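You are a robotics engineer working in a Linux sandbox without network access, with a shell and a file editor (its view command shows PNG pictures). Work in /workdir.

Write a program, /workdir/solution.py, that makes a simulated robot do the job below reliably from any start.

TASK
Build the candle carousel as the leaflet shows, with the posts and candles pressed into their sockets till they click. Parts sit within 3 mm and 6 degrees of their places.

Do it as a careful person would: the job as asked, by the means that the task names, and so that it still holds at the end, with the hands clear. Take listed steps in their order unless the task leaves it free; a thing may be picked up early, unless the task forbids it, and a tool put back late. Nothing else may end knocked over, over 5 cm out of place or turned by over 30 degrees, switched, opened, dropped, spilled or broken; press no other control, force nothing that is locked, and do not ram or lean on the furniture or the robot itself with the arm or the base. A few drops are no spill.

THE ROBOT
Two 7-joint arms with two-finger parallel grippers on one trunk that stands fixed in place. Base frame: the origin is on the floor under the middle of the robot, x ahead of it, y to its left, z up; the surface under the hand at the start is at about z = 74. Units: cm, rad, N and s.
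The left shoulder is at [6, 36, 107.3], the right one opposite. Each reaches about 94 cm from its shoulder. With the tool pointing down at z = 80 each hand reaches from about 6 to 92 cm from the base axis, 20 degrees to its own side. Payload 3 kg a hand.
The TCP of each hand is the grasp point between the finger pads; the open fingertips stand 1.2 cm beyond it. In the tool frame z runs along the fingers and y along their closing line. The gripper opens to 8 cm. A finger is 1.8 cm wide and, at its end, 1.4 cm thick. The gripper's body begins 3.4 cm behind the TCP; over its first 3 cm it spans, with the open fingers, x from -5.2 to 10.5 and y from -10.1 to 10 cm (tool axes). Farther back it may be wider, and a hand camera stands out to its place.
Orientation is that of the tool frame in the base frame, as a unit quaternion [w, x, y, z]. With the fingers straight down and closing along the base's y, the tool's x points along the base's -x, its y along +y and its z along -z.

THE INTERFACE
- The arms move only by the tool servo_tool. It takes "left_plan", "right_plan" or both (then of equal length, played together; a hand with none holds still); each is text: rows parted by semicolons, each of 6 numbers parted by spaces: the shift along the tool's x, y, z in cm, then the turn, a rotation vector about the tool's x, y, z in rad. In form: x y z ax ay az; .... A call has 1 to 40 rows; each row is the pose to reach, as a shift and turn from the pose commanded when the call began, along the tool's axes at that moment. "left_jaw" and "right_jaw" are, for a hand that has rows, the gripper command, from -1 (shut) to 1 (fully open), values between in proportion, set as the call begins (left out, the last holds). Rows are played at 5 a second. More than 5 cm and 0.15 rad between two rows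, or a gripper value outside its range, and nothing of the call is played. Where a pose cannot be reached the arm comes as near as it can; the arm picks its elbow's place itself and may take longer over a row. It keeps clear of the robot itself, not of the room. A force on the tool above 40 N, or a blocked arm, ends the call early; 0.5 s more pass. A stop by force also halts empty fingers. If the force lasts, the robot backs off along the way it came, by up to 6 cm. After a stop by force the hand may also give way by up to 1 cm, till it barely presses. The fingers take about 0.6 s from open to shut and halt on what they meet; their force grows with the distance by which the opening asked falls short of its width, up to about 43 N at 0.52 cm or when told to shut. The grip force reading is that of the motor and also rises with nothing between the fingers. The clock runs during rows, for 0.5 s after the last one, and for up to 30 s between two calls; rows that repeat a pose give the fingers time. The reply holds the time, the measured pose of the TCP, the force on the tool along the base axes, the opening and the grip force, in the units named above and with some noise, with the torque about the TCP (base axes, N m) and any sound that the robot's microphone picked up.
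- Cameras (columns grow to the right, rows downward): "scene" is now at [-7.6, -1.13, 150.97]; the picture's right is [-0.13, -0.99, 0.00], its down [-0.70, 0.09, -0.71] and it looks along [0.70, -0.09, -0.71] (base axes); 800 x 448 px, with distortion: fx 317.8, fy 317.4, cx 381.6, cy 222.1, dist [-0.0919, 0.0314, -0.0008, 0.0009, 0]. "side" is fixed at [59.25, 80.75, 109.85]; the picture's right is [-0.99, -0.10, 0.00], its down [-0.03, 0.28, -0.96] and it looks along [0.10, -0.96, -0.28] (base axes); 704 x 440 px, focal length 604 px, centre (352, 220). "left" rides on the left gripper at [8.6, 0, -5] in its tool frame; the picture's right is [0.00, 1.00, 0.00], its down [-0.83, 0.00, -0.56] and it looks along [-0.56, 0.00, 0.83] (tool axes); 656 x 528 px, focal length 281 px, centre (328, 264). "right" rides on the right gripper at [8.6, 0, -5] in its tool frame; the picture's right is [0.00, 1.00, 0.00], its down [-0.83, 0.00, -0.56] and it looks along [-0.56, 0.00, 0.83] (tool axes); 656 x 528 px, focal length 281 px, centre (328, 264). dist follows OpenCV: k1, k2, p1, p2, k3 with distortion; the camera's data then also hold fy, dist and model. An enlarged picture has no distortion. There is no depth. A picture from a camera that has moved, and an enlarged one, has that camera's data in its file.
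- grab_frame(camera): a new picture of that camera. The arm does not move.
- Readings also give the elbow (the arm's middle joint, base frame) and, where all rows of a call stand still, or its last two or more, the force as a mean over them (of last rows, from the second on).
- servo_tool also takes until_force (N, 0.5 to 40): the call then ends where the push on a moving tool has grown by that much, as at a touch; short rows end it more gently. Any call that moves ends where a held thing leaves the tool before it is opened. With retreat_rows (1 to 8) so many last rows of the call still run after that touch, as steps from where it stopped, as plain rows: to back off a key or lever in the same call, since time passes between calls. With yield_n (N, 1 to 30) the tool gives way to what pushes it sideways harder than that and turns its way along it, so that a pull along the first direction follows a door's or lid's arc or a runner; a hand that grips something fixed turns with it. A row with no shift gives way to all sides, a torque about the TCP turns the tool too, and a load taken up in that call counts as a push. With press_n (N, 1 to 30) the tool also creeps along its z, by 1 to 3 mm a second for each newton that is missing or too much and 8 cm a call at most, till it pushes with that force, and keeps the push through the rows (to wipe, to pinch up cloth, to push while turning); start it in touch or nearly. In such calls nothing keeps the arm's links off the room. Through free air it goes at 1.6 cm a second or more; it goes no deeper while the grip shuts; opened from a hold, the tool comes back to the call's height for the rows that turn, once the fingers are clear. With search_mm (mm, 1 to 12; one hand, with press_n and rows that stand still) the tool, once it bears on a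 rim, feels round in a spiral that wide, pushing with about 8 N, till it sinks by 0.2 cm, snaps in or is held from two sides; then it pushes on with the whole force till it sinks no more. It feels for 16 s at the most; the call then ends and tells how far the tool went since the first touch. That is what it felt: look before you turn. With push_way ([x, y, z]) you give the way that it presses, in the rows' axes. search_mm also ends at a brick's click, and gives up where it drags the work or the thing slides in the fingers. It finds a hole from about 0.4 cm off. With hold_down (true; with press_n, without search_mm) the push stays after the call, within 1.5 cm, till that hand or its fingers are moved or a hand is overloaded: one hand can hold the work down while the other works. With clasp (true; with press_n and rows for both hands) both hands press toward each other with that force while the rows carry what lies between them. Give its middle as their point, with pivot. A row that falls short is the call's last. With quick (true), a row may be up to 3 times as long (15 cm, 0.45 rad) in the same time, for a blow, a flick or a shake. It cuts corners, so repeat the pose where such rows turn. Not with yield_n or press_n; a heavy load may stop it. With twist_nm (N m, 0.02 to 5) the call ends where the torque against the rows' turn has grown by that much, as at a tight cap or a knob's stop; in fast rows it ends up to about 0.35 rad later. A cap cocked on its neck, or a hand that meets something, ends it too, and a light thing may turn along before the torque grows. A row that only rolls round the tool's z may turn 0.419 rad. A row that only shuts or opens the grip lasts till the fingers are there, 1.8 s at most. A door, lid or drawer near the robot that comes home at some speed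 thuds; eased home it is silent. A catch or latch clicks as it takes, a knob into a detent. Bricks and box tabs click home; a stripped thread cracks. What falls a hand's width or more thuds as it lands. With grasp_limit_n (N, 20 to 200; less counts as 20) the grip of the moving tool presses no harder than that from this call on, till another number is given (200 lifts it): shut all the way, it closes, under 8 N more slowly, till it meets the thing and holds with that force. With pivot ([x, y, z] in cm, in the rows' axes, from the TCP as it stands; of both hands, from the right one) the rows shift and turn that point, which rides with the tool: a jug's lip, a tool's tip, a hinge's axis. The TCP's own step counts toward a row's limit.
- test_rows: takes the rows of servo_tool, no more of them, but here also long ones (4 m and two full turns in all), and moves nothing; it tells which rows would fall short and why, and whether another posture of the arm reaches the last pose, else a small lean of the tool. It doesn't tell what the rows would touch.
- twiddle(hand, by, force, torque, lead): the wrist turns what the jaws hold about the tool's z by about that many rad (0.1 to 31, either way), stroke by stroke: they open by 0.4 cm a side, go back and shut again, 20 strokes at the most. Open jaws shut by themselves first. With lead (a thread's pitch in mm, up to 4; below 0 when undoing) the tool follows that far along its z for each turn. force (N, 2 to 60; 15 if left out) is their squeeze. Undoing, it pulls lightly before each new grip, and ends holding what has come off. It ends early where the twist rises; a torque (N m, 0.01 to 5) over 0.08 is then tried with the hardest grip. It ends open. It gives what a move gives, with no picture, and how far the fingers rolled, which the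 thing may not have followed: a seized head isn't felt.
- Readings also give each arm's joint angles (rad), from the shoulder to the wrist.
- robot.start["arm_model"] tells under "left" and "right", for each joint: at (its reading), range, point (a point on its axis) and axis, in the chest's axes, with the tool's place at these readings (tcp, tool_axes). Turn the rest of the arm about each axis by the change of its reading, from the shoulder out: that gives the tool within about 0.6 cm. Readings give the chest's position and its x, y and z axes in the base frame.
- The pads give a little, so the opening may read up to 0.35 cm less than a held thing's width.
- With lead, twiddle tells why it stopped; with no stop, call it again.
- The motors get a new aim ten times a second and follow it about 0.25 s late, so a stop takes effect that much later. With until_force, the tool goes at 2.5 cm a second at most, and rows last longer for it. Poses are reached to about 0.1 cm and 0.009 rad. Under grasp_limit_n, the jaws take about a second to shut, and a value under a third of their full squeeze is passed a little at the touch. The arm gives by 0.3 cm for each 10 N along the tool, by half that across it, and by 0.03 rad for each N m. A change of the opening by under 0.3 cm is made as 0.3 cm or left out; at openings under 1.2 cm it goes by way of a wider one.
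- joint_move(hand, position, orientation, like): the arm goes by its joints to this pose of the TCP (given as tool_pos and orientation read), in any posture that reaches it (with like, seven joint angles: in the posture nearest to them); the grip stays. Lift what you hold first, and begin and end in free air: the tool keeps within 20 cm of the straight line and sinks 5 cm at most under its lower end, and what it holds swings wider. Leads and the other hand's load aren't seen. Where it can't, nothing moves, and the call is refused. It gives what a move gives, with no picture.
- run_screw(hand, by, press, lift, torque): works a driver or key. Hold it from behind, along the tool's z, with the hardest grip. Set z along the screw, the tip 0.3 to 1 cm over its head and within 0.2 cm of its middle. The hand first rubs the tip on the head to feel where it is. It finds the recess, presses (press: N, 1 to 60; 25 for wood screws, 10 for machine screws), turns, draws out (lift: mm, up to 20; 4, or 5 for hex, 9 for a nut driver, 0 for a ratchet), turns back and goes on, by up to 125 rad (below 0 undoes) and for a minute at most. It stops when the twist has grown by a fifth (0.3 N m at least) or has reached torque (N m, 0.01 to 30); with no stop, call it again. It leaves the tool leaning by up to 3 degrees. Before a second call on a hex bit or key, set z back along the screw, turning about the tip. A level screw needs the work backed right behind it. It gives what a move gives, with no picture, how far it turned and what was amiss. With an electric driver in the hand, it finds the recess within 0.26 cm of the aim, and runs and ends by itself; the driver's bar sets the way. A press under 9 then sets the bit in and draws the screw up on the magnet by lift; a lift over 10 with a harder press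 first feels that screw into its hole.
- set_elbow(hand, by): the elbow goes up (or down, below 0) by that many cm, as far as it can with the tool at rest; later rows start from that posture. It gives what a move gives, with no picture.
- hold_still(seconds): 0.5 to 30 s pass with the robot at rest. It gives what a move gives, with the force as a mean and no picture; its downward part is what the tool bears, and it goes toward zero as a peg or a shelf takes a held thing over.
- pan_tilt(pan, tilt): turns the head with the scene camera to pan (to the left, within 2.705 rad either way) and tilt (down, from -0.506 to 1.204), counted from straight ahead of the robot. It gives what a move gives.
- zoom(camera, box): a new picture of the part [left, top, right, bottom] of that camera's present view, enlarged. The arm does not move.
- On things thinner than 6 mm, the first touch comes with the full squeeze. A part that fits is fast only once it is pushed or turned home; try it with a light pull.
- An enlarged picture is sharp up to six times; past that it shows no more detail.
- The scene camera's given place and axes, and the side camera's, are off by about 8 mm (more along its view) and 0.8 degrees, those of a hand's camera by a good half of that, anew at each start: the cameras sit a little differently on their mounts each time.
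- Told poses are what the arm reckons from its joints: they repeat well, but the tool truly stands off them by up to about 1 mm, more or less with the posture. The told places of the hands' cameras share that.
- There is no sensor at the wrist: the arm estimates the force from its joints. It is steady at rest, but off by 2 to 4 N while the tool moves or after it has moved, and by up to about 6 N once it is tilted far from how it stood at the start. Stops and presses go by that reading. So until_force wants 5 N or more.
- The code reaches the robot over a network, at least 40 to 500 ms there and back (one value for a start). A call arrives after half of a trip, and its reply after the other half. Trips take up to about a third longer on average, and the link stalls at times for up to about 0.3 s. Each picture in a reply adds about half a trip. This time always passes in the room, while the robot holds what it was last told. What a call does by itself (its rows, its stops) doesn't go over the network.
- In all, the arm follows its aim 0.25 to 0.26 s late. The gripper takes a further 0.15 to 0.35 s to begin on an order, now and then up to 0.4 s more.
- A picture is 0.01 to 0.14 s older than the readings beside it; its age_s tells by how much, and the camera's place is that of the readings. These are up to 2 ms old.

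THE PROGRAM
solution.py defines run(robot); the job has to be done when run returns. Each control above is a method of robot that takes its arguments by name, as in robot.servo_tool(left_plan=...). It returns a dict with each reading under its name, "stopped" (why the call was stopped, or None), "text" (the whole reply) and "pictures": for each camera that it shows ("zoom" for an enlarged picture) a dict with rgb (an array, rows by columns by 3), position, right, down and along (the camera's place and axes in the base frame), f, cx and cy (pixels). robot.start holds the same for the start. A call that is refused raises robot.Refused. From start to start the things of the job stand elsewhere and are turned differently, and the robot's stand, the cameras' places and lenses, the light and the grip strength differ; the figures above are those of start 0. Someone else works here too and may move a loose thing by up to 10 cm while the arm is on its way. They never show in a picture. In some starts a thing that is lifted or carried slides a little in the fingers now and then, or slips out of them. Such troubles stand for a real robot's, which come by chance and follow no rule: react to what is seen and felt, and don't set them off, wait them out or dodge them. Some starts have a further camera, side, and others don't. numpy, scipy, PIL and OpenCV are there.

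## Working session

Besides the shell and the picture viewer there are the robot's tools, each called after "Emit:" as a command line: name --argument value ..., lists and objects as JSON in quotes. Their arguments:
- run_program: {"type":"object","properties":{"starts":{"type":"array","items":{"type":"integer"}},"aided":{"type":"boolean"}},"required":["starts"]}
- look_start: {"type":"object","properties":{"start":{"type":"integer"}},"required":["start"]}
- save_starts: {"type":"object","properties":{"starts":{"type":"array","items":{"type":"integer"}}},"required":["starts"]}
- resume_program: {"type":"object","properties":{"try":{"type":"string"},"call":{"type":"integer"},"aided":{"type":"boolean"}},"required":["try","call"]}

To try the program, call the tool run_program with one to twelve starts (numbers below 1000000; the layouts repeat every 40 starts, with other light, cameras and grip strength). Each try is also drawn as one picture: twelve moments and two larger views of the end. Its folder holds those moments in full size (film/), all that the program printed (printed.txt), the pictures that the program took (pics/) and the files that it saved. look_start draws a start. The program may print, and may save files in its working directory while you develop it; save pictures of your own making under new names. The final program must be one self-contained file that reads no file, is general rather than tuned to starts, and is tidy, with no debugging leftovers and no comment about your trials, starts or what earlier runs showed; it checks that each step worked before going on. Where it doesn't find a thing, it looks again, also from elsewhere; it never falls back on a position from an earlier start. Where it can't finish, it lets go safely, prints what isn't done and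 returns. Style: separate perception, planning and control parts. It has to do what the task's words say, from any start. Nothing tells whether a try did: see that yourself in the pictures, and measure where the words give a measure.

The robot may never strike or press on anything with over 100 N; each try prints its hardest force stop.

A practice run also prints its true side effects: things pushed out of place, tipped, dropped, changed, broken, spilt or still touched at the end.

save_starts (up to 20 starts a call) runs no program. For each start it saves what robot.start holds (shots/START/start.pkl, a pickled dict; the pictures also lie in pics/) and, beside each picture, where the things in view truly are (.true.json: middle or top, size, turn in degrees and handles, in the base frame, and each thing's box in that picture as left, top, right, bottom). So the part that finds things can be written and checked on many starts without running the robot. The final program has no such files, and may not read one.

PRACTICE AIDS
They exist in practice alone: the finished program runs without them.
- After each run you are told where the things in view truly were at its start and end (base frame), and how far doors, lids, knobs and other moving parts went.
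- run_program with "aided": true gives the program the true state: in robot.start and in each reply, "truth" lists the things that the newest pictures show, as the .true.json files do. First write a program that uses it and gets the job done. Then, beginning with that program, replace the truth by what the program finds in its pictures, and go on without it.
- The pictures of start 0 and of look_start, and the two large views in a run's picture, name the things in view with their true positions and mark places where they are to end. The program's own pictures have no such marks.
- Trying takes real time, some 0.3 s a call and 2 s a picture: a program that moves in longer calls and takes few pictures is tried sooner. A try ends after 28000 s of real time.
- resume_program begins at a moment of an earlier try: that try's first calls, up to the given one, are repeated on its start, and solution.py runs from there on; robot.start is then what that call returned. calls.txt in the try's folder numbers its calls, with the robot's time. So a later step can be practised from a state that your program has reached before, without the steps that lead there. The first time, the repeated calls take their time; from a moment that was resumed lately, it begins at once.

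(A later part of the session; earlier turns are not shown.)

```bash
cd /workdir/dev; cat src/g_plan.py
```

```text
class Space:
    """The room that one arm has among the things and, if it is given, the other arm."""
    ARM_RADIUS, ARM_MARGIN = 6.0, 3.0
    HAND_BALLS = np.array([(0, -7.5, -6.5), (0, 0, -6.5), (0, 7.5, -6.5), (6.5, 0, -6.5),
                           (0, 0, -2), (0, 0, -14)])

    def __init__(self, chain, things, other_arm=None):
        self.chain, self.other_arm = chain, other_arm
        self.points = np.concatenate([thing.cloud for thing in things])
        self.tree = cKDTree(self.points)

    @staticmethod
    def balls(chain, tool, joints):
        """Middles of balls of the arm's radius that fill the hand and the forearm."""
        return np.vstack([apply(tool, Space.HAND_BALLS), chain.forearm(joints)])

    def hand_room(self, tool, gap):
        """The least distance from the hand to the things, up to a few cm."""
        shape = hand_shape(round(gap, 1))
        near = apply(inv(tool), self.points)
        near = near[((near > shape.bounds[0] - 4) & (near < shape.bounds[1] + 4)).all(1)]
        return min(solid.distance(near).min(initial=4) for solid in shape.solids)

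    def rooms(self, tool, joints, gap, load=None):
        """The same for the hand, the forearm, the load (a cloud of points in the tool frame) and
        the other arm."""
        rooms = np.full(4, 4.0)
        rooms[0] = self.hand_room(tool, gap)
        rooms[1] = self.nearest(self.chain.forearm(joints), 10) - self.ARM_RADIUS
        if load is not None:
            rooms[2] = self.nearest(apply(tool, load), 4)
        if self.other_arm is not None:
            apart_by = cdist(self.balls(self.chain, tool, joints), self.other_arm).min()
            rooms[3] = apart_by - 2 * self.ARM_RADIUS - self.ARM_MARGIN
        return rooms

    def room(self, tool, joints, gap, load=None):
        return self.rooms(tool, joints, gap, load).min()

    def nearest(self, points, most):
        return min(self.tree.query(points, distance_upper_bound=most)[0].min(), most)


def over_table(tool, gap, load=None):
    """How high the lowest point of the hand and its load is above the table."""
    points = [solid.tips for solid in hand_shape(round(gap, 1)).solids]
    return apply(tool, np.vstack(points if load is None else [*points, load]))[:, 2].min() - TABLE


def plan_route(space, start, joints, goal, gap, load, margin):
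    """Legs that take the tool to the goal, as low as is safe; None if there is no such way."""
    chain = space.chain
    end_joints = chain.reach(goal, joints)
    if end_joints is None:
        return None

    def rooms(tool, angles):
        return np.r_[space.rooms(tool, angles, gap, load), over_table(tool, gap, load)]

    ends = [(end, np.minimum(rooms(end, angles) - 0.2, margin - 0.45))
            for end, angles in ((start, joints), (goal, end_joints))]

    def needed(tool):
        """Near its ends, and straight above them, a route may be as tight as they are."""
        return np.min([least + 0.3 * math.dist(tool[:2, 3], end[:2, 3])
                       + 1.5 * np.linalg.norm(tool[:3, :3] - end[:3, :3])
                       for end, least in ends], axis=0).clip(max=margin)

    def passable(legs, need):
        angles, least_slack = joints, min(0.06, chain.slack(joints) - 0.02)
        for tool in (tool for leg in legs for tool in leg.poses(2.5, 0.2)):
            angles = chain.follow(tool, angles)
            if chain.slack(angles) < least_slack or (rooms(tool, angles) < need(tool)).any():
                return False
        return True

    def headroom(tool, angles):
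        """The height up to which the tool can rise straight from a pose."""
        while tool[2, 3] < CEILING:
            angles = chain.follow(shifted(tool, 1.5 * EZ), angles)
            if chain.slack(angles) < 0.15:
                break
            tool = shifted(tool, 1.5 * EZ)
        return tool[2, 3]

    def at_height(tool, height):
        return shifted(tool, (height - tool[2, 3]) * EZ)

    roll = chain.roll_sign * (end_joints - joints)[chain.ROLL]
    likely = abs(Leg(start, goal).twist + roll) > math.pi
    tops = headroom(start, joints), headroom(goal, end_joints)
    for long_way in (likely, not likely):
        direct = Leg(start, goal, long_way)
        if passable([direct], lambda tool: margin + 1.5):
            return [direct]
        for height in np.arange(min(max(start[2, 3], goal[2, 3]), CEILING - 1), CEILING, 1.5):
            up, over = (at_height(end, np.clip(height, end[2, 3], top))
                        for end, top in zip((start, goal), tops))
            across = [Leg(up, over, long_way)]
            if height > min(tops):
                summit = at_height(direct.at(0.5), height)
                across = [Leg(up, summit), Leg(summit, over)]
            legs = [leg for leg in (Leg(start, up), *across, Leg(over, goal))
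                    if leg.length > 0.01 or leg.turn > 0.001]
            if passable(legs, needed):
                return legs
    return None


CEILING = TABLE + 46
ROOMY, TIGHT = 1.5, 0.7    # how clear of things a route keeps, if it can and at the least
HOVER = 0.7             # how far above its entry a part is lined up
SITE_YAW = -35 * DEG    # the line of the posts, along the left arm's reach
SPINS = np.arange(24) * 15 * DEG
SKEWS = np.array([0, 25, -25, 45, -45]) * DEG
ROLLS = np.array([0, 6, -6, 18, -18]) * DEG
FROM_ABOVE = 6 * EZ
MEETING_PLACES = np.array([(60, 0, 110), (64, 0, 100), (60, 15, 104), (60, -15, 104)])
PARTING = 12.0          # how far the hands draw back from each other round a handover


def stance_cost(space, seed, tool, gap, approach=FROM_ABOVE):
    """How awkward it is to come to a pose straight from this offset; infinite if it can't be."""
    chain = space.chain
    if (tilt_of(tool) > 65 * DEG or abs(tool[2, 1]) > 0.35 or over_table(tool, gap) < 0.1
            or space.hand_room(tool, gap) < 0.12):
        return math.inf
    joints = chain.reach(tool, seed)
    slack, room = chain.slack(joints), 4.0
    for share in np.linspace(0, 1, max(4, round(np.linalg.norm(approach) / 2))):
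        raised = shifted(tool, share * approach)
        joints = chain.follow(raised, joints) if slack > 0 else None
        slack = min(slack, chain.slack(joints))
        if slack < 0.12 or (room := min(room, space.room(raised, joints, gap))) < 0.12:
            return math.inf
    above = min(space.hand_room(shifted(raised, height * EZ), gap) for height in (3, 6, 9))
    return (4 * max(0, 0.5 - slack) + 1.5 * max(0, 1.6 - room) + 0.5 * max(0, 2 - above)
            + 0.1 * abs(joints[chain.ROLL] + 0.3))


class Placing:
    """A way to put a part into a seat: the tool's pose when the part sits there."""

    def __init__(self, cost, seat, tool, goal):
        self.cost, self.seat, self.tool, self.goal = cost, seat, tool, goal


class Picking:
    """A way for a hand to take a part: hold is the tool's pose in the part once it has it, and
    offset a turn of the tool from there while it grasps, which the part follows."""

    def __init__(self, cost, hand, part, grip, hold, offset=np.eye(4)):
        self.cost, self.hand, self.part, self.grip = cost, hand, part, grip
        self.hold, self.offset = hold, offset
        self.approach = FROM_ABOVE    # where the hand comes from, counted from the grip
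        self.placing = None    # how it goes on, if the hand can place the part from this hold
        self.meeting = None    # the part's pose in the air, if it is taken from the other hand

    @property
    def tool(self):
        return self.part.at @ self.hold @ self.offset


def cheapest(plans):
    return min((plan for plan in plans if plan and plan.cost < math.inf),
               key=lambda plan: plan.cost, default=None)


def holds(hand, part, grips):
    """The ways for a hand to hold a part by these grips, the usual first."""
    kind, itself = part.kind, Space(None, [Thing(part.shape, np.eye(4))])
    choices = [(grip, pitch) for grip in grips for pitch in grip.pitches]
    for rank, (grip, pitch) in enumerate(choices):
        for spin in (0, math.pi) if kind.flats else SPINS:
            hold = pose(grip.point, grip.axes @ tool_axes(spin, pitch))
            blind = kind is VANE and grips is kind.grips and spin > 0    # the peg is not seen
            if itself.hand_room(hold, grip.opening) > 0.05:
                yield Picking(0.4 * rank + 1.5 * blind, hand, part, grip, hold)


def spare_holds(hand, part, space):
    """The ways for a hand to take a part as it lies: across its length, or so far askew that the
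    fingers swing it round as they shut."""
    axis, itself = part.at[:3, :3] @ part.kind.long_axis, Space(None, [part])
    heading = math.atan2(axis[1], axis[0])
    for (order, usual), skew in itertools.product(enumerate(part.kind.spares), SKEWS):
        grip, point = usual.askew(skew), part.point(*usual.point)
        swung = [Thing(part.shape, turned(part.at, share * skew * EZ, point)) for share in (0.5, 1)]
        if skew and min(space.nearest(thing.cloud, 1) for thing in swung) < 0.4:
            continue
        for pitch, way, roll in itertools.product(grip.pitches, (0, math.pi), ROLLS):
            axes = rot(roll * axis) @ tool_axes(heading + way + skew, pitch)
            tool = drawn_back(pose(point, axes), 0.7)
            tool = shifted(tool, np.clip(0.12 - over_table(tool, grip.opening), 0, 0.4) * EZ)
            if itself.hand_room(tool, grip.opening) > 0.05:
                hold = inv(swung[-1].at) @ tool
                cost = 0.6 * order + 1.1 * abs(pitch) + 3 * abs(skew) + 12 * abs(roll)
                yield Picking(cost, hand, part, grip, hold, inv(part.at @ hold) @ tool)


class Planner:
    """Chooses how parts are handled. Its whim, which the job raises after each setback, blurs the
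    costs, so that a step which failed is not tried in the same way again."""

    def __init__(self, world, hands):
        self.world, self.hands = world, hands
        self.whim, self.chance = 0.0, np.random.default_rng(0)

    def blur(self):
        return self.whim * self.chance.random()

    def space(self, hand, part):
        return Space(hand.chain, self.world.things(*self.world.family(part)))

    def placing(self, hand, part, hold, gap, seats):
        """The least awkward way to put a part that is held like this into one of the seats."""
        kind, space = part.kind, self.space(hand, part)
        turns = np.arange(kind.folds) * kind.period if kind.folds else SPINS
        goals = [(seat, seat.at @ flat(0, 0, 0, turn)) for seat in seats for turn in turns]
        approach = (kind.entry + 4) * EZ
        return cheapest(Placing(stance_cost(space, hand.joints, goal @ hold, gap, approach)
                                + self.blur(), seat, goal @ hold, goal) for seat, goal in goals
                        if tilt_of(goal @ hold) < 50 * DEG)

    def with_placing(self, pickings, seats):
        """The cheapest of the pickings once the placing is counted in, or None."""
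        best, placings = None, {}
        for plan in sorted(pickings, key=lambda plan: plan.cost):
            if plan.cost >= (best.cost if best else math.inf):
                break
            kind, (x, y) = plan.part.kind, plan.hold[:2, 1]
            spin = wrap(math.atan2(y, x) + 0.01, kind.period) if kind.folds else 0.0
            alike = (plan.hand, plan.grip, round(plan.hold[2, 0], 2), round(spin, 2))
            if alike not in placings:
                placings[alike] = self.placing(plan.hand, plan.part, plan.hold,
                                               plan.grip.opening, seats)
            plan.placing = placings[alike]
            plan.cost += plan.placing.cost if plan.placing else math.inf
            best = cheapest([best, plan])
        return best

    def picking(self, part, seats):
        """The least awkward way to take a part straight to one of the seats, or None."""
        plans, rolls = [], (0, -4 * DEG, 4 * DEG) if part.kind.flats and part.host else (0,)
        for hand in self.hands:
            space, crossing = self.space(hand, part), -0.03 * hand.sign * part.middle[1]
            for usual, roll in itertools.product(holds(hand, part, part.kind.grips), rolls):
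                plan = Picking(usual.cost, hand, part, usual.grip, usual.hold,
                               pose(rotation=rot(roll * EX)))
                plan.cost += (stance_cost(space, hand.joints, plan.tool, plan.grip.opening)
                              + 4 * abs(roll) + crossing + self.blur())
                plans.append(plan)
        return self.with_placing(plans, seats)

    def stances(self, part, count):
        """The few least awkward ways to take a part as it lies: from above or, if it lies under
        something, along the fingers."""
        spaces = {hand: self.space(hand, part) for hand in self.hands}
        options = [plan for hand, space in spaces.items() for plan in spare_holds(hand, part, space)]
        plans = []
        for plan in sorted(options, key=lambda plan: plan.cost):
            if len(plans) == count and plan.cost > plans[-1].cost:
                break
            tool, hand = plan.tool, plan.hand
            for extra, plan.approach in ((0, FROM_ABOVE), (2, -12 * tool[:3, 2])):
                cost = stance_cost(spaces[hand], hand.joints, tool, plan.grip.opening, plan.approach)
                if cost < math.inf and self.gets_to(plan):
                    plan.cost += cost + extra + self.blur()
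                    plans = sorted([*plans, plan], key=lambda plan: plan.cost)[:count]
                    break
        return plans

    def gets_to(self, plan):
        hand = plan.hand
        return plan_route(Space(hand.chain, self.world.things()), hand.tool, hand.joints,
                          shifted(plan.tool, plan.approach), plan.grip.opening, None, TIGHT)

    def rescue(self, part, seats):
        """A way to pick up a fallen part, if possible so that the other hand can take it over."""
        best = None
        for plan in self.stances(part, 16):
            if plan.cost + 2 >= (best.cost if best else math.inf):
                break
            taking = self.handover(plan.hand, part, plan.hold, plan.grip.opening, seats)
            if taking and taking.placing:
                plan.cost += taking.cost - taking.placing.cost
            else:
                plan.cost += taking.cost + 3 if taking else 20
            best = cheapest([best, plan])
        return best

    def handover(self, giver, part, held_by, gap, seats):
        """How the other hand can take over a part that the giver holds like this, or None. If it
        can't take it so as to place it, it may take it so as to hand it back."""
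        direct = self.meetings(giver, part, held_by, gap, part.kind.grips)
        return (self.with_placing(direct, seats)
                or cheapest(self.meetings(giver, part, held_by, gap, part.kind.relays)))

    def meetings(self, giver, part, held_by, gap, grips):
        """Some ways for the other hand to take the part from the giver by one of these grips."""
        body, plans = Space(None, [Thing(hand_shape(round(gap, 1)), held_by)]), []
        for plan in holds(giver.other, part, grips):
            coming = [drawn_back(plan.hold, way) for way in (0, 2, 4, 8)]
            going = [shifted(plan.hold, way * held_by[:3, 2]) for way in (2, 4, 8)]
            room = min(body.hand_room(tool, plan.grip.opening) for tool in coming + going)
            if room > 0.2:
                plan.cost += 2 * max(0, 2 - room) + self.blur()
                plans.append(plan)
        space, plans = self.space(giver, part), sorted(plans, key=lambda plan: plan.cost)[:6]
        for plan in plans:
            rated = [(meeting_cost(space, giver, at @ held_by, at @ plan.hold) + self.blur(), at)
                     for at in meeting_poses(giver, held_by, plan.hold)]
            cost, plan.meeting = next(
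                ((cost, at) for cost, at in sorted(rated, key=lambda entry: entry[0])
                 if cost < math.inf and in_reach(giver, at @ held_by)
                 and in_reach(giver.other, at @ plan.hold)), (math.inf, None))
            plan.cost += cost
        return plans


def in_reach(hand, goal):
    """Whether a hand gets to a pose from where it is, if nothing stands in its way."""
    return any(hand.chain.can_follow(Leg(hand.tool, goal, long_way), hand.joints)
               for long_way in (False, True))


def meeting_poses(giver, held_by, hold):
    """Poses of a part in mid-air at which each hand comes to it from its own side."""
    def frame(down, across):
        return np.c_[across, down, np.cross(across, down)]

    across = unit(held_by[:3, 2] - hold[:3, 2])
    down = unit(np.cross(across, np.cross(held_by[:3, 2] + 0.01 * held_by[:3, 0], across)))
    facing = frame(-EZ, -giver.sign * EY) @ frame(down, across).T
    middle = (held_by[:3, 3] + hold[:3, 3]) / 2
    for place, yaw, tip in itertools.product(MEETING_PLACES, (-30, 0, 30), (0, 30, 60, 90)):
        turn = rot(yaw * DEG * EZ) @ rot(-tip * DEG * EY) @ facing
        yield pose(place - turn @ middle, turn)


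def meeting_cost(space, giver, giving, taking):
    """How awkward it is for the two hands to meet at these poses; infinite if they can't."""
    cost, forearms = 0, []
    for hand, tool in ((giver, giving), (giver.other, taking)):
        chain = hand.chain
        joints = chain.reach(tool, chain.READY)
        if chain.slack(joints) < 0.25 or over_table(tool, OPEN) < 6:
            return math.inf
        parted = chain.follow(drawn_back(tool, PARTING), joints)
        slack = min(chain.slack(joints), chain.slack(parted))
        forearms.append(chain.forearm(joints))
        if slack < 0.2 or space.hand_room(tool, OPEN) < 3 or space.nearest(forearms[-1], 10) < 9:
            return math.inf
        cost += 4 * max(0, 0.6 - slack) + 0.5 * tilt_of(tool) + 0.1 * np.ptp(joints - chain.READY)
    return cost if cdist(*forearms).min() > 2 * Space.ARM_RADIUS + 4 else math.inf


def viewpoints(hand, space, target, keys, blockers, other_eye, blur):
    """Poses of the tool from which the hand's camera sees the key points round a target, the best
    first. They look at it from another side than the other hand's camera."""
    eye_now = (hand.tool @ hand.mount)[:3, 3]
    rated = []
    for heading, dip, distance in itertools.product(SPINS, np.array([22, 35, 48]) * DEG,
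                                                    (25, 31, 37)):
        sight = rot(heading * EZ) @ rot(dip * EY) @ EX
        eye = target - distance * sight
        if hand.sign * (eye - target)[1] < 4:
            continue
        axes = tool_axes(heading, max(0, 45 * DEG - dip))
        cost = (distance / 12 + math.dist(eye, eye_now) / 40 + blur()
                + 6 * abs(sight @ unit(target - other_eye)) ** 2)
        rated.append((cost, eye, pose(eye - axes @ hand.mount[:3, 3], axes)))
    found = []
    for cost, eye, tool in sorted(rated, key=lambda entry: entry[0]):
        if len(found) >= 3 and cost > found[2][0]:
            break
        joints = hand.chain.reach(tool, hand.joints)
        if (hand.chain.slack(joints) < 0.25 or over_table(tool, OPEN) < 3
                or space.room(tool, joints, OPEN) < 3):
            continue
        hidden = np.any([blocker.hides(keys, eye) for blocker in blockers], axis=0)
        found = sorted([*found, (cost + 8 * hidden.mean(), tool)], key=lambda entry: entry[0])
    return [tool for _, tool in found[:6]]


def key_points(kind, at):
    """Points on the foot of a part at this pose, and under them where it will enter."""
    cloud = kind.shape.cloud
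    foot = cloud[(cloud[:, 2] < kind.shape.bounds[0, 2] + 1.0)
                 & (np.hypot(cloud[:, 0], cloud[:, 1]) < (1 if kind is VANE else 10))]
    if kind is CROSSBAR:
        foot = foot[np.abs(foot[:, 0]) > 6]
    points = apply(at, foot[some(np.arange(len(foot)), 24)])
    return np.vstack([points, points - (HOVER - 0.2) * EZ])


def sweep(base, site):
    """The base at some points of its way to a site."""
    return [Thing(base.shape, at) for at in Leg(base.at, site).poses(3, 9)]


def well_placed(base):
    """Whether both arms reach all of the base's sockets where it stands."""
    x, y = base.at[:2, 3]
    return x < 70 and -13 < y < 5 and abs(wrap(yaw_of(base.at) - SITE_YAW, math.pi)) < 25 * DEG


def plan_site(world, base):
    """A pose for the base near the robot's middle, and the loose parts that are in its way."""
    yaw = yaw_of(base.at) + wrap(SITE_YAW - yaw_of(base.at), math.pi)
    others = world.things(*world.family(base))
    options = []
    for x, y, _ in grid((65, 68), (-11, 3), 1.0):
        site = flat(x, y, base.at[2, 3], yaw)
        way = cKDTree(np.linspace(base.at[:2, 3], (x, y), 8))
        hit = [thing for thing in others if way.query(thing.cloud[::5, :2])[0].min() < 13.0]
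        if all(isinstance(thing, Part) and not thing.host for thing in hit):
            options.append((x + abs(y + 2) / 2 + 6 * len(hit), site, hit))
    if not options:
        raise Trouble("there is no room for the base")
    return min(options, key=lambda option: option[0])[1:]


def plan_slide(hands, world, base, site):
    """The least awkward way to slide the base to the site by one of its wooden sockets."""
    grip, plans = BASE.grips[0], []
    for hand in hands:
        space = Space(hand.chain, world.things(base))
        for end, spin in itertools.product((0, math.pi), SPINS[::2]):
            hold = flat(0, 0, 0, end) @ pose(grip.point, tool_axes(spin))
            start = hand.chain.reach(base.at @ hold, hand.joints)
            if start is None or hand.chain.slack(hand.chain.follow(site @ hold, start)) < 0.3:
                continue
            cost = sum(stance_cost(space, hand.joints, at @ hold, grip.opening)
                       for at in (base.at, site))
            plans.append(Picking(cost + 0.3 * (1 + math.cos(spin)), hand, base, grip, hold))
    return cheapest(plans)


def free_spots(world, part, keep_clear, views):
    """Some seats on the bare table, well clear of all things, for a part that is in the way."""
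    clouds = [thing.cloud[::4, :2] for thing in (*world.things(part), *keep_clear)]
    tree = cKDTree(np.concatenate(clouds))
    table = Thing(None, flat(0, 0, TABLE))
    ring = 3.5 * np.c_[np.cos(SIXTHS), np.sin(SIXTHS), 0 * SIXTHS]
    spots = []
    for (x, y, _), yaw in itertools.product(grid((58, 76), WORK_AREA[1], 2.0), (0, math.pi / 2)):
        outline = apply(flat(x, y, TABLE, yaw), part.shape.cloud[::15] * (1, 1, 0))
        if tree.query(outline[:, :2])[0].min() < 4:
            continue
        around = (outline[:, None] + ring).reshape(-1, 3)
        bare = np.max([view.like(view.project(around)[0], GREY, 2) for view in views], axis=0)
        if bare.min() > 0.5:
            spots.append((-math.dist((x, y), part.middle[:2]), flat(x, y, 0, yaw)))
    return [Seat(part.kind, table, at) for _, at in apart(spots, 6, 4)]
```

```bash
cd /workdir/dev; cat src/c_parts.py; cat src/a_geom.py
```

```text
# ======================================================================================
# The kit and the hand
# ======================================================================================

WOOD, WALNUT, BRASS, TIMBER, RED, GREEN, GREY = range(7)    # TIMBER is wood of any shade
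TABLE = 74.0
WORK_AREA = (54, 94), (-58, 58)    # what the arms can reach of the table, in x and y
SIGNS = (-1, 1)
SIXTHS = np.arange(6) * 60 * DEG


def cup(outer, lip, bore, low, high, colour, at):
    """A socket with a chamfered mouth."""
    return Lathe([(bore, low), (outer, low), (outer, high), (lip, high),
                  (bore, high - lip + bore), (bore, low)], colour, at)


def square_rim(frame, half, colour):
    sides = [frame @ flat(0, 0, 0, quarter * 90 * DEG) for quarter in range(4)]
    return Edges.join(line_edge((half, -half, 0), (half, half, 0), EZ, -EX, colour).moved(side)
                      for side in sides)


POST_PLACES = [(7.6 * x, 0) for x in SIGNS]
CANDLE_PLACES = [(5.0 * x, 7.3 * y) for x in SIGNS for y in SIGNS]
TREE_PLACES = [(0, 3.7 * y) for y in SIGNS]
VANE_PLACES = [flat(0, 0, 17.0, angle) @ flat(2.2, 0, 0) for angle in SIXTHS]
SHOULDER = 13.5         # of a post, above its foot
SOCKET_FLOOR = 1.98     # above the base's foot
PIN_COLLAR = 2.45
SPINDLE_FOOT = 1.3      # above the turntable's foot
BLADE_TWIST = rot(0.56 * EX)
BLADE = [(3.0, 0.8), (8.35, 2.11), (8.85, 2.04), (9.17, 1.75), (9.68, 0.12)]

BASE_SHAPE = Shape(
    [Lathe([(0, 0), (10.68, 0), (10.78, 0.1), (10.78, 1.85), (10.63, 1.98), (0, 1.98)], WALNUT),
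     Lathe([(0, 1.98), (1.4, 1.98), (1.4, 2.45), (0.29, 2.45), (0.29, 3.3), (0.15, 3.55),
            (0, 3.55)], BRASS),
     *(cup(1.21, 0.85, 0.71, 1.98, 3.35, WOOD, at) for at in POST_PLACES),
     *(cup(0.95, 0.75, 0.63, 1.98, 3.35, BRASS, at) for at in CANDLE_PLACES)], step=0.5)
TURNTABLE_SHAPE = Shape(
    [Lathe([(0, 0), (5.4, 0), (5.4, 0.7), (0, 0.7)], WOOD),
     Lathe([(0.27, 0.7), (1.1, 0.7), (1.1, 3.0), (0.79, 3.0), (0.27, 2.4), (0.27, 0.7)], WOOD),
     *(cup(1.35, 1.12, 1.05, 0.7, 1.15, RED, at) for at in TREE_PLACES)])
TREE_SHAPE = Shape(
    [Lathe([(0, 0), (0.97, 0), (0.97, 1.7), (0, 1.7)], WALNUT),
     Lathe([(0, 1.7), (1.58, 1.7), (1.58, 2.34), (0.88, 3.12), (1.235, 3.12), (1.235, 3.72),
            (0.65, 4.42), (0.885, 4.42), (0.885, 5.0), (0.2, 6.15), (0, 6.15)], GREEN)], step=0.3)
POST_SHAPE = Shape(
    [Lathe([(0, 0), (0.59, 0), (0.69, 0.08), (0.69, SHOULDER), (0.39, SHOULDER), (0.39, 14.85),
            (0.18, 15.2), (0, 15.2)], WOOD)], step=0.3)
CANDLE_SHAPE = Shape(
    [Lathe([(0, 0), (0.5, 0), (0.59, 0.05), (0.59, 6.15), (0.16, 7.0), (0, 7.0)], RED)],
    plain=[Lathe([(0, 7.0), (0.06, 7.0), (0.06, 7.7), (0, 7.7)], GREY)], step=0.3)
CROSSBAR_SHAPE = Shape(
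    [Block.box((-9.2, 9.2), (-1.1, 1.1), (0, 1.2), RED)],
    [circle_edge(np.array([x, 0, z]), radius, (0, up), (-1, 0), RED)
     for x, radius in ((-7.6, 0.45), (0, 0.28), (7.6, 0.45)) for z, up in ((0, -1), (1.2, 1))])
SPINDLE_SHAPE = Shape(
    [Lathe([(0, 0), (0.06, 0), (0.225, 0.35), (0.225, 15.2), (0, 15.2)], BRASS),
     Lathe([(0, 15.2), (3.09, 15.2), (3.09, 17.0), (0, 17.0)], WOOD),
     Lathe([(0, 17.0), (0.68, 17.0), (0.68, 18.55), (0.3, 19.1), (0, 19.1)], RED)],
    [square_rim(place, 0.315, WOOD) for place in VANE_PLACES], step=0.3)
VANE_SHAPE = Shape(
    [Block([(x * half, y * half, z) for half, z in ((0.297, 0), (0.297, -1.04), (0.2, -1.19))
            for x in SIGNS for y in SIGNS], WOOD),
     Block.box((-0.48, 3.6), (-0.49, 0.49), (0, 1.1), WOOD),
     Block([BLADE_TWIST @ (x, y * half, 0.1 * z) + 0.55 * EZ
            for x, half in BLADE for y in SIGNS for z in SIGNS], WOOD)], step=0.3)


class Grip:
    """A point of a part that the fingers can take, and how far the tool may be tipped for it, in
    degrees and the best first. The shut fingers read up to the width, and up to give less. They
    come down along the z of the given axes and close along their y."""

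    def __init__(self, point, width, pitches=(0,), give=0.4, axes=np.eye(3)):
        self.point, self.width, self.give, self.axes = np.array(point, float), width, give, axes
        self.pitches = np.array(pitches) * DEG
        self.opening = width + 1.5
        self.empty = min(0.2 * width, width - give)    # a reading below this means a lost part

    def askew(self, angle):
        """The same grip, opened wide enough for a part that lies at this angle to the fingers."""
        grip = copy.copy(self)
        grip.opening = (self.width + 1.8 * abs(math.sin(angle))) / math.cos(angle) + 1.5
        return grip


class Kind:
    """What is known of all parts of one kind. A part's z is up when it sits in its place.

    folds: how often it looks the same in a full turn about its z; 0 for a round part
    grips: those by which it can be put in its place
    spares: those for when it has fallen over; the first leaves the other hand the most room
    relays: those by which the other hand can hold it while the first takes a better grip
    falls: the directions in the part that can point down when it has fallen over
    stands: whether it can stand upright on the table
    twin: a turn about its middle after which it looks nearly the same
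    entry: how far above its place it first meets what takes it
    window: the radius round its foot that has to be seen to line it up
    flats: whether the fingers must close along the part's y
    clicks: whether it has to be pressed home
    droop: how far it tips about its y in the play of its socket, in degrees"""

    def __init__(self, name, shape, folds, grips, spares=(), falls=(), twin=None, entry=0.0,
                 window=3.0, flats=False, clicks=False, stands=True, droop=0.0, relays=()):
        self.name, self.shape, self.folds = name, shape, folds
        self.grips, self.spares, self.relays, self.twin = grips, spares, relays, twin
        self.entry, self.window, self.flats, self.clicks = entry, window, flats, clicks
        self.droop = pose(rotation=rot(droop * DEG * EY))
        self.proud = 0.45 if clicks else 0.25    # how high it may stand under a light push
        self.period = 2 * math.pi / folds if folds else 0.0
        self.long_axis = EX if flats else EZ
        self.rests = [(self.resting(down), 2 * math.pi) for down in falls]
        if stands:
            self.rests.append((flat(0, 0, TABLE), self.period))

    def resting(self, down):
        """A pose of the part on the table with this direction down."""
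        turn = pose(rotation=rot(swing(unit(down), -EZ)))
        return shifted(turn, (TABLE - apply(turn, self.shape.cloud)[:, 2].min()) * EZ)

    def double(self, at):
        """The pose that is most easily mistaken for this one."""
        return at @ turned(np.eye(4), self.twin, self.shape.centre)

    def things(self, at):
        return [Thing(self.shape, at)]


def spare_grips(points, width, give=0.4):
    return [Grip(point, width, (0, 15, -15, 30, -30, 45, -45, 60, -60), give) for point in points]


END_OVER_END = math.pi * EY

BASE = Kind("base", BASE_SHAPE, 2, [Grip((7.6, 0, 3.5), 2.4)])
TURNTABLE = Kind("turntable", TURNTABLE_SHAPE, 2, [Grip((0, 0, 2.6), 2.2, (0, 12))],
                 entry=1.15, window=9.5)
TREE = Kind("tree", TREE_SHAPE, 0,
            [Grip((0, 0, 4.1), 2.47, (0, 10, 20, 30)), Grip((0, 0, 5.5), 1.77, (0, 10, 20))],
            spare_grips([0.55 * EZ], 1.94) + spare_grips([2.0 * EZ], 3.16), [(1, 0, 0.26)],
            entry=0.45, window=4.0)
POST = Kind("post", POST_SHAPE, 0, [Grip((0, 0, 12.4), 1.38, (25, 32, 15, 0))],
            spare_grips(np.outer((5.5, 2, 8.5, 12), EZ), 1.38), [EX], END_OVER_END,
            entry=1.35, clicks=True)
CANDLE = Kind("candle", CANDLE_SHAPE, 0, [Grip((0, 0, 4.9), 1.18, (12, 20, 0))],
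              spare_grips(np.outer((1.4, 0.5, 3, 5.3), EZ), 1.18), [EX], END_OVER_END,
              entry=1.35, clicks=True)
CROSSBAR = Kind("crossbar", CROSSBAR_SHAPE, 2, [Grip((0, 0, 1.45), 2.2, (0, 10))],
                spare_grips([(x, 0, 0.6) for x in (4.5, -4.5, 0)], 2.3, 1.5), [EY],
                math.pi / 2 * EX, entry=1.7, window=9.0, flats=True)
SPINDLE = Kind("spindle", SPINDLE_SHAPE, 6, [Grip((0, 0, 18.55), 1.36, (28, 33, 15, 0))],
               spare_grips(np.outer((12, 9, 6, 3), EZ), 0.45, 0.35),
               [EX, (1, 0, -0.195), (0.6, 0, 0.8)], entry=13.1, stands=False)
VANE = Kind("vane", VANE_SHAPE, 1, [Grip((1.7, 0, 1.58), 0.98, (0, 10, -10, 30, -30))],
            spare_grips([(x, 0, 0.55) for x in (1.6, 2.9, 0.3)], 1.5, 0.9),
            [(0, -0.31, 0.95), (0.15, 0.57, -0.81), (-0.11, 0.97, -0.21)], math.pi * EX,
            entry=1.2, window=3.8, flats=True, stands=False, droop=3.5,
            relays=[Grip((8.0, 0, 0.55), 0.2, axes=BLADE_TWIST @ np.c_[EY, EZ, EX])])


class Rack:
    """A wooden block that holds parts ready; slots are pairs of a kind and a pose."""

    def __init__(self, name, size, slots):
        length, width, height = size
        self.name, self.slots = name, slots
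        self.turns = (0, math.pi) if len({kind for kind, _ in slots}) > 1 else (0,)
        self.shape = Shape([Block.box((-length / 2, length / 2), (-width / 2, width / 2),
                                      (0, height), TIMBER)], step=0.6)

    def things(self, at):
        return [Thing(self.shape, at), *(Thing(kind.shape, at @ slot) for kind, slot in self.slots)]


RACKS = [
    Rack("post rack", (17.0, 4.0, 4.9),
         [(POST, flat(6.2, 0, 0.8)), (POST, flat(0.8, 0, 0.8)), (SPINDLE, flat(-6.1, 0, 0.75))]),
    Rack("vane rack", (26.0, 2.2, 3.55),
         [(VANE, flat(4.4 * i - 11, 0, 3.58, (90 if i % 2 else -90) * DEG) @ VANE.droop)
          for i in range(6)]),
    Rack("candle rack", (21.0, 3.6, 2.9),
         [(CANDLE, flat(x, 0, 0.8)) for x in (-8.25, -2.75, 2.75, 8.25)]),
]

OPEN = 8.0


@functools.lru_cache(maxsize=None)
def hand_shape(gap, camera=True):
    """The room that a hand takes at this opening, in its tool frame."""
    def taper(*sections):
        corners = [(x * half, y, z) for half, ys, z in sections for x in SIGNS for y in ys]
        return Block(corners, GREY)

    solids = [taper((1.4, (-10.1, 10.1), -3.4), (2.1, (-10.1, 10.1), -5),
                    (2.9, (-10.1, 10.1), -9.8)),
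              Block.box((-5.2, -2), (-1.4, 1.4), (-9, -4.1), GREY),
              Block.box((-4.8, 4.8), (-4.8, 4.8), (-26, -9.8), GREY)]
    if camera:
        solids.append(Block.box((2, 10.5), (-2.3, 2.3), (-9, -3.8), GREY))
    for side in SIGNS:
        def across(inner, outer):
            return side * (gap / 2 + inner), side * (gap / 2 + outer)

        solids += [taper((0.6, across(0, 1.4), 1.25), (0.9, across(0, 1.4), 0.95),
                         (0.9, across(0, 1.4), -0.5)),
                   taper((0.9, across(0.7, 1.5), -0.5), (1.05, across(1.2, 2.7), -2.3),
                         (1.05, across(1.2, 2.7), -3.4))]
    return Shape([], plain=solids, step=0.6)


"""Builds the candle carousel as its leaflet shows.

The file has five parts: geometry, the shapes of the things, perception, planning and control,
followed by the job itself. Lengths are in cm, angles in rad, poses are 4 x 4 matrices.
"""
import contextlib
import copy
import functools
import itertools
import math

import cv2
import numpy as np
from numpy.linalg import inv
from scipy.spatial import ConvexHull, cKDTree
from scipy.spatial.distance import cdist
from scipy.spatial.transform import Rotation

# ======================================================================================
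# Geometry
# ======================================================================================

DEG = math.pi / 180
EX, EY, EZ = np.eye(3)


def unit(v):
    v = np.asarray(v, float)
    return v / np.maximum(np.linalg.norm(v, axis=-1, keepdims=True), 1e-12)


def wrap(angle, period=2 * math.pi):
    return (angle + period / 2) % period - period / 2


def rot(vector):
    """Rotation matrix of a rotation vector."""
    return cv2.Rodrigues(np.asarray(vector, float))[0]


def rotvec(matrix):
    return Rotation.from_matrix(matrix[:3, :3]).as_rotvec()


def swing(a, b):
    """The smallest rotation vector that turns direction a into direction b."""
    axis = np.cross(a, b)
    return unit(axis) * math.atan2(np.linalg.norm(axis), np.dot(a, b))


def pose(position=(0, 0, 0), rotation=None):
    result = np.eye(4)
    result[:3, 3] = position
    if rotation is not None:
        result[:3, :3] = rotation
    return result


def flat(x, y, z, yaw=0.0):
    """An upright pose."""
    return pose((x, y, z), rot(EZ * yaw))


def apply(frame, points):
    return np.asarray(points, float) @ frame[:3, :3].T + frame[:3, 3]


def shifted(frame, shift):
    return pose(frame[:3, 3] + shift, frame[:3, :3])


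def turned(frame, vector, about):
    """The frame after a turn by a rotation vector about a point."""
    matrix = rot(vector)
    return pose(about + matrix @ (frame[:3, 3] - about), matrix @ frame[:3, :3])


def yaw_of(frame):
    return math.atan2(frame[1, 0] - frame[0, 1], frame[0, 0] + frame[1, 1])


def lean_of(frame):
    """Angle between the frame's z and the vertical."""
    return math.acos(np.clip(frame[2, 2], -1, 1))


def tilt_of(tool):
    """Angle between the fingers and straight down."""
    return math.pi - lean_of(tool)


def drawn_back(tool, distance):
    return tool @ pose(-distance * EZ)


def tool_axes(heading, tilt=0.0):
    """Fingers down, tipped by tilt toward heading; the hand's camera looks toward heading."""
    return rot(EZ * heading) @ rot(-EY * tilt) @ np.diag([-1.0, 1.0, -1.0])
```

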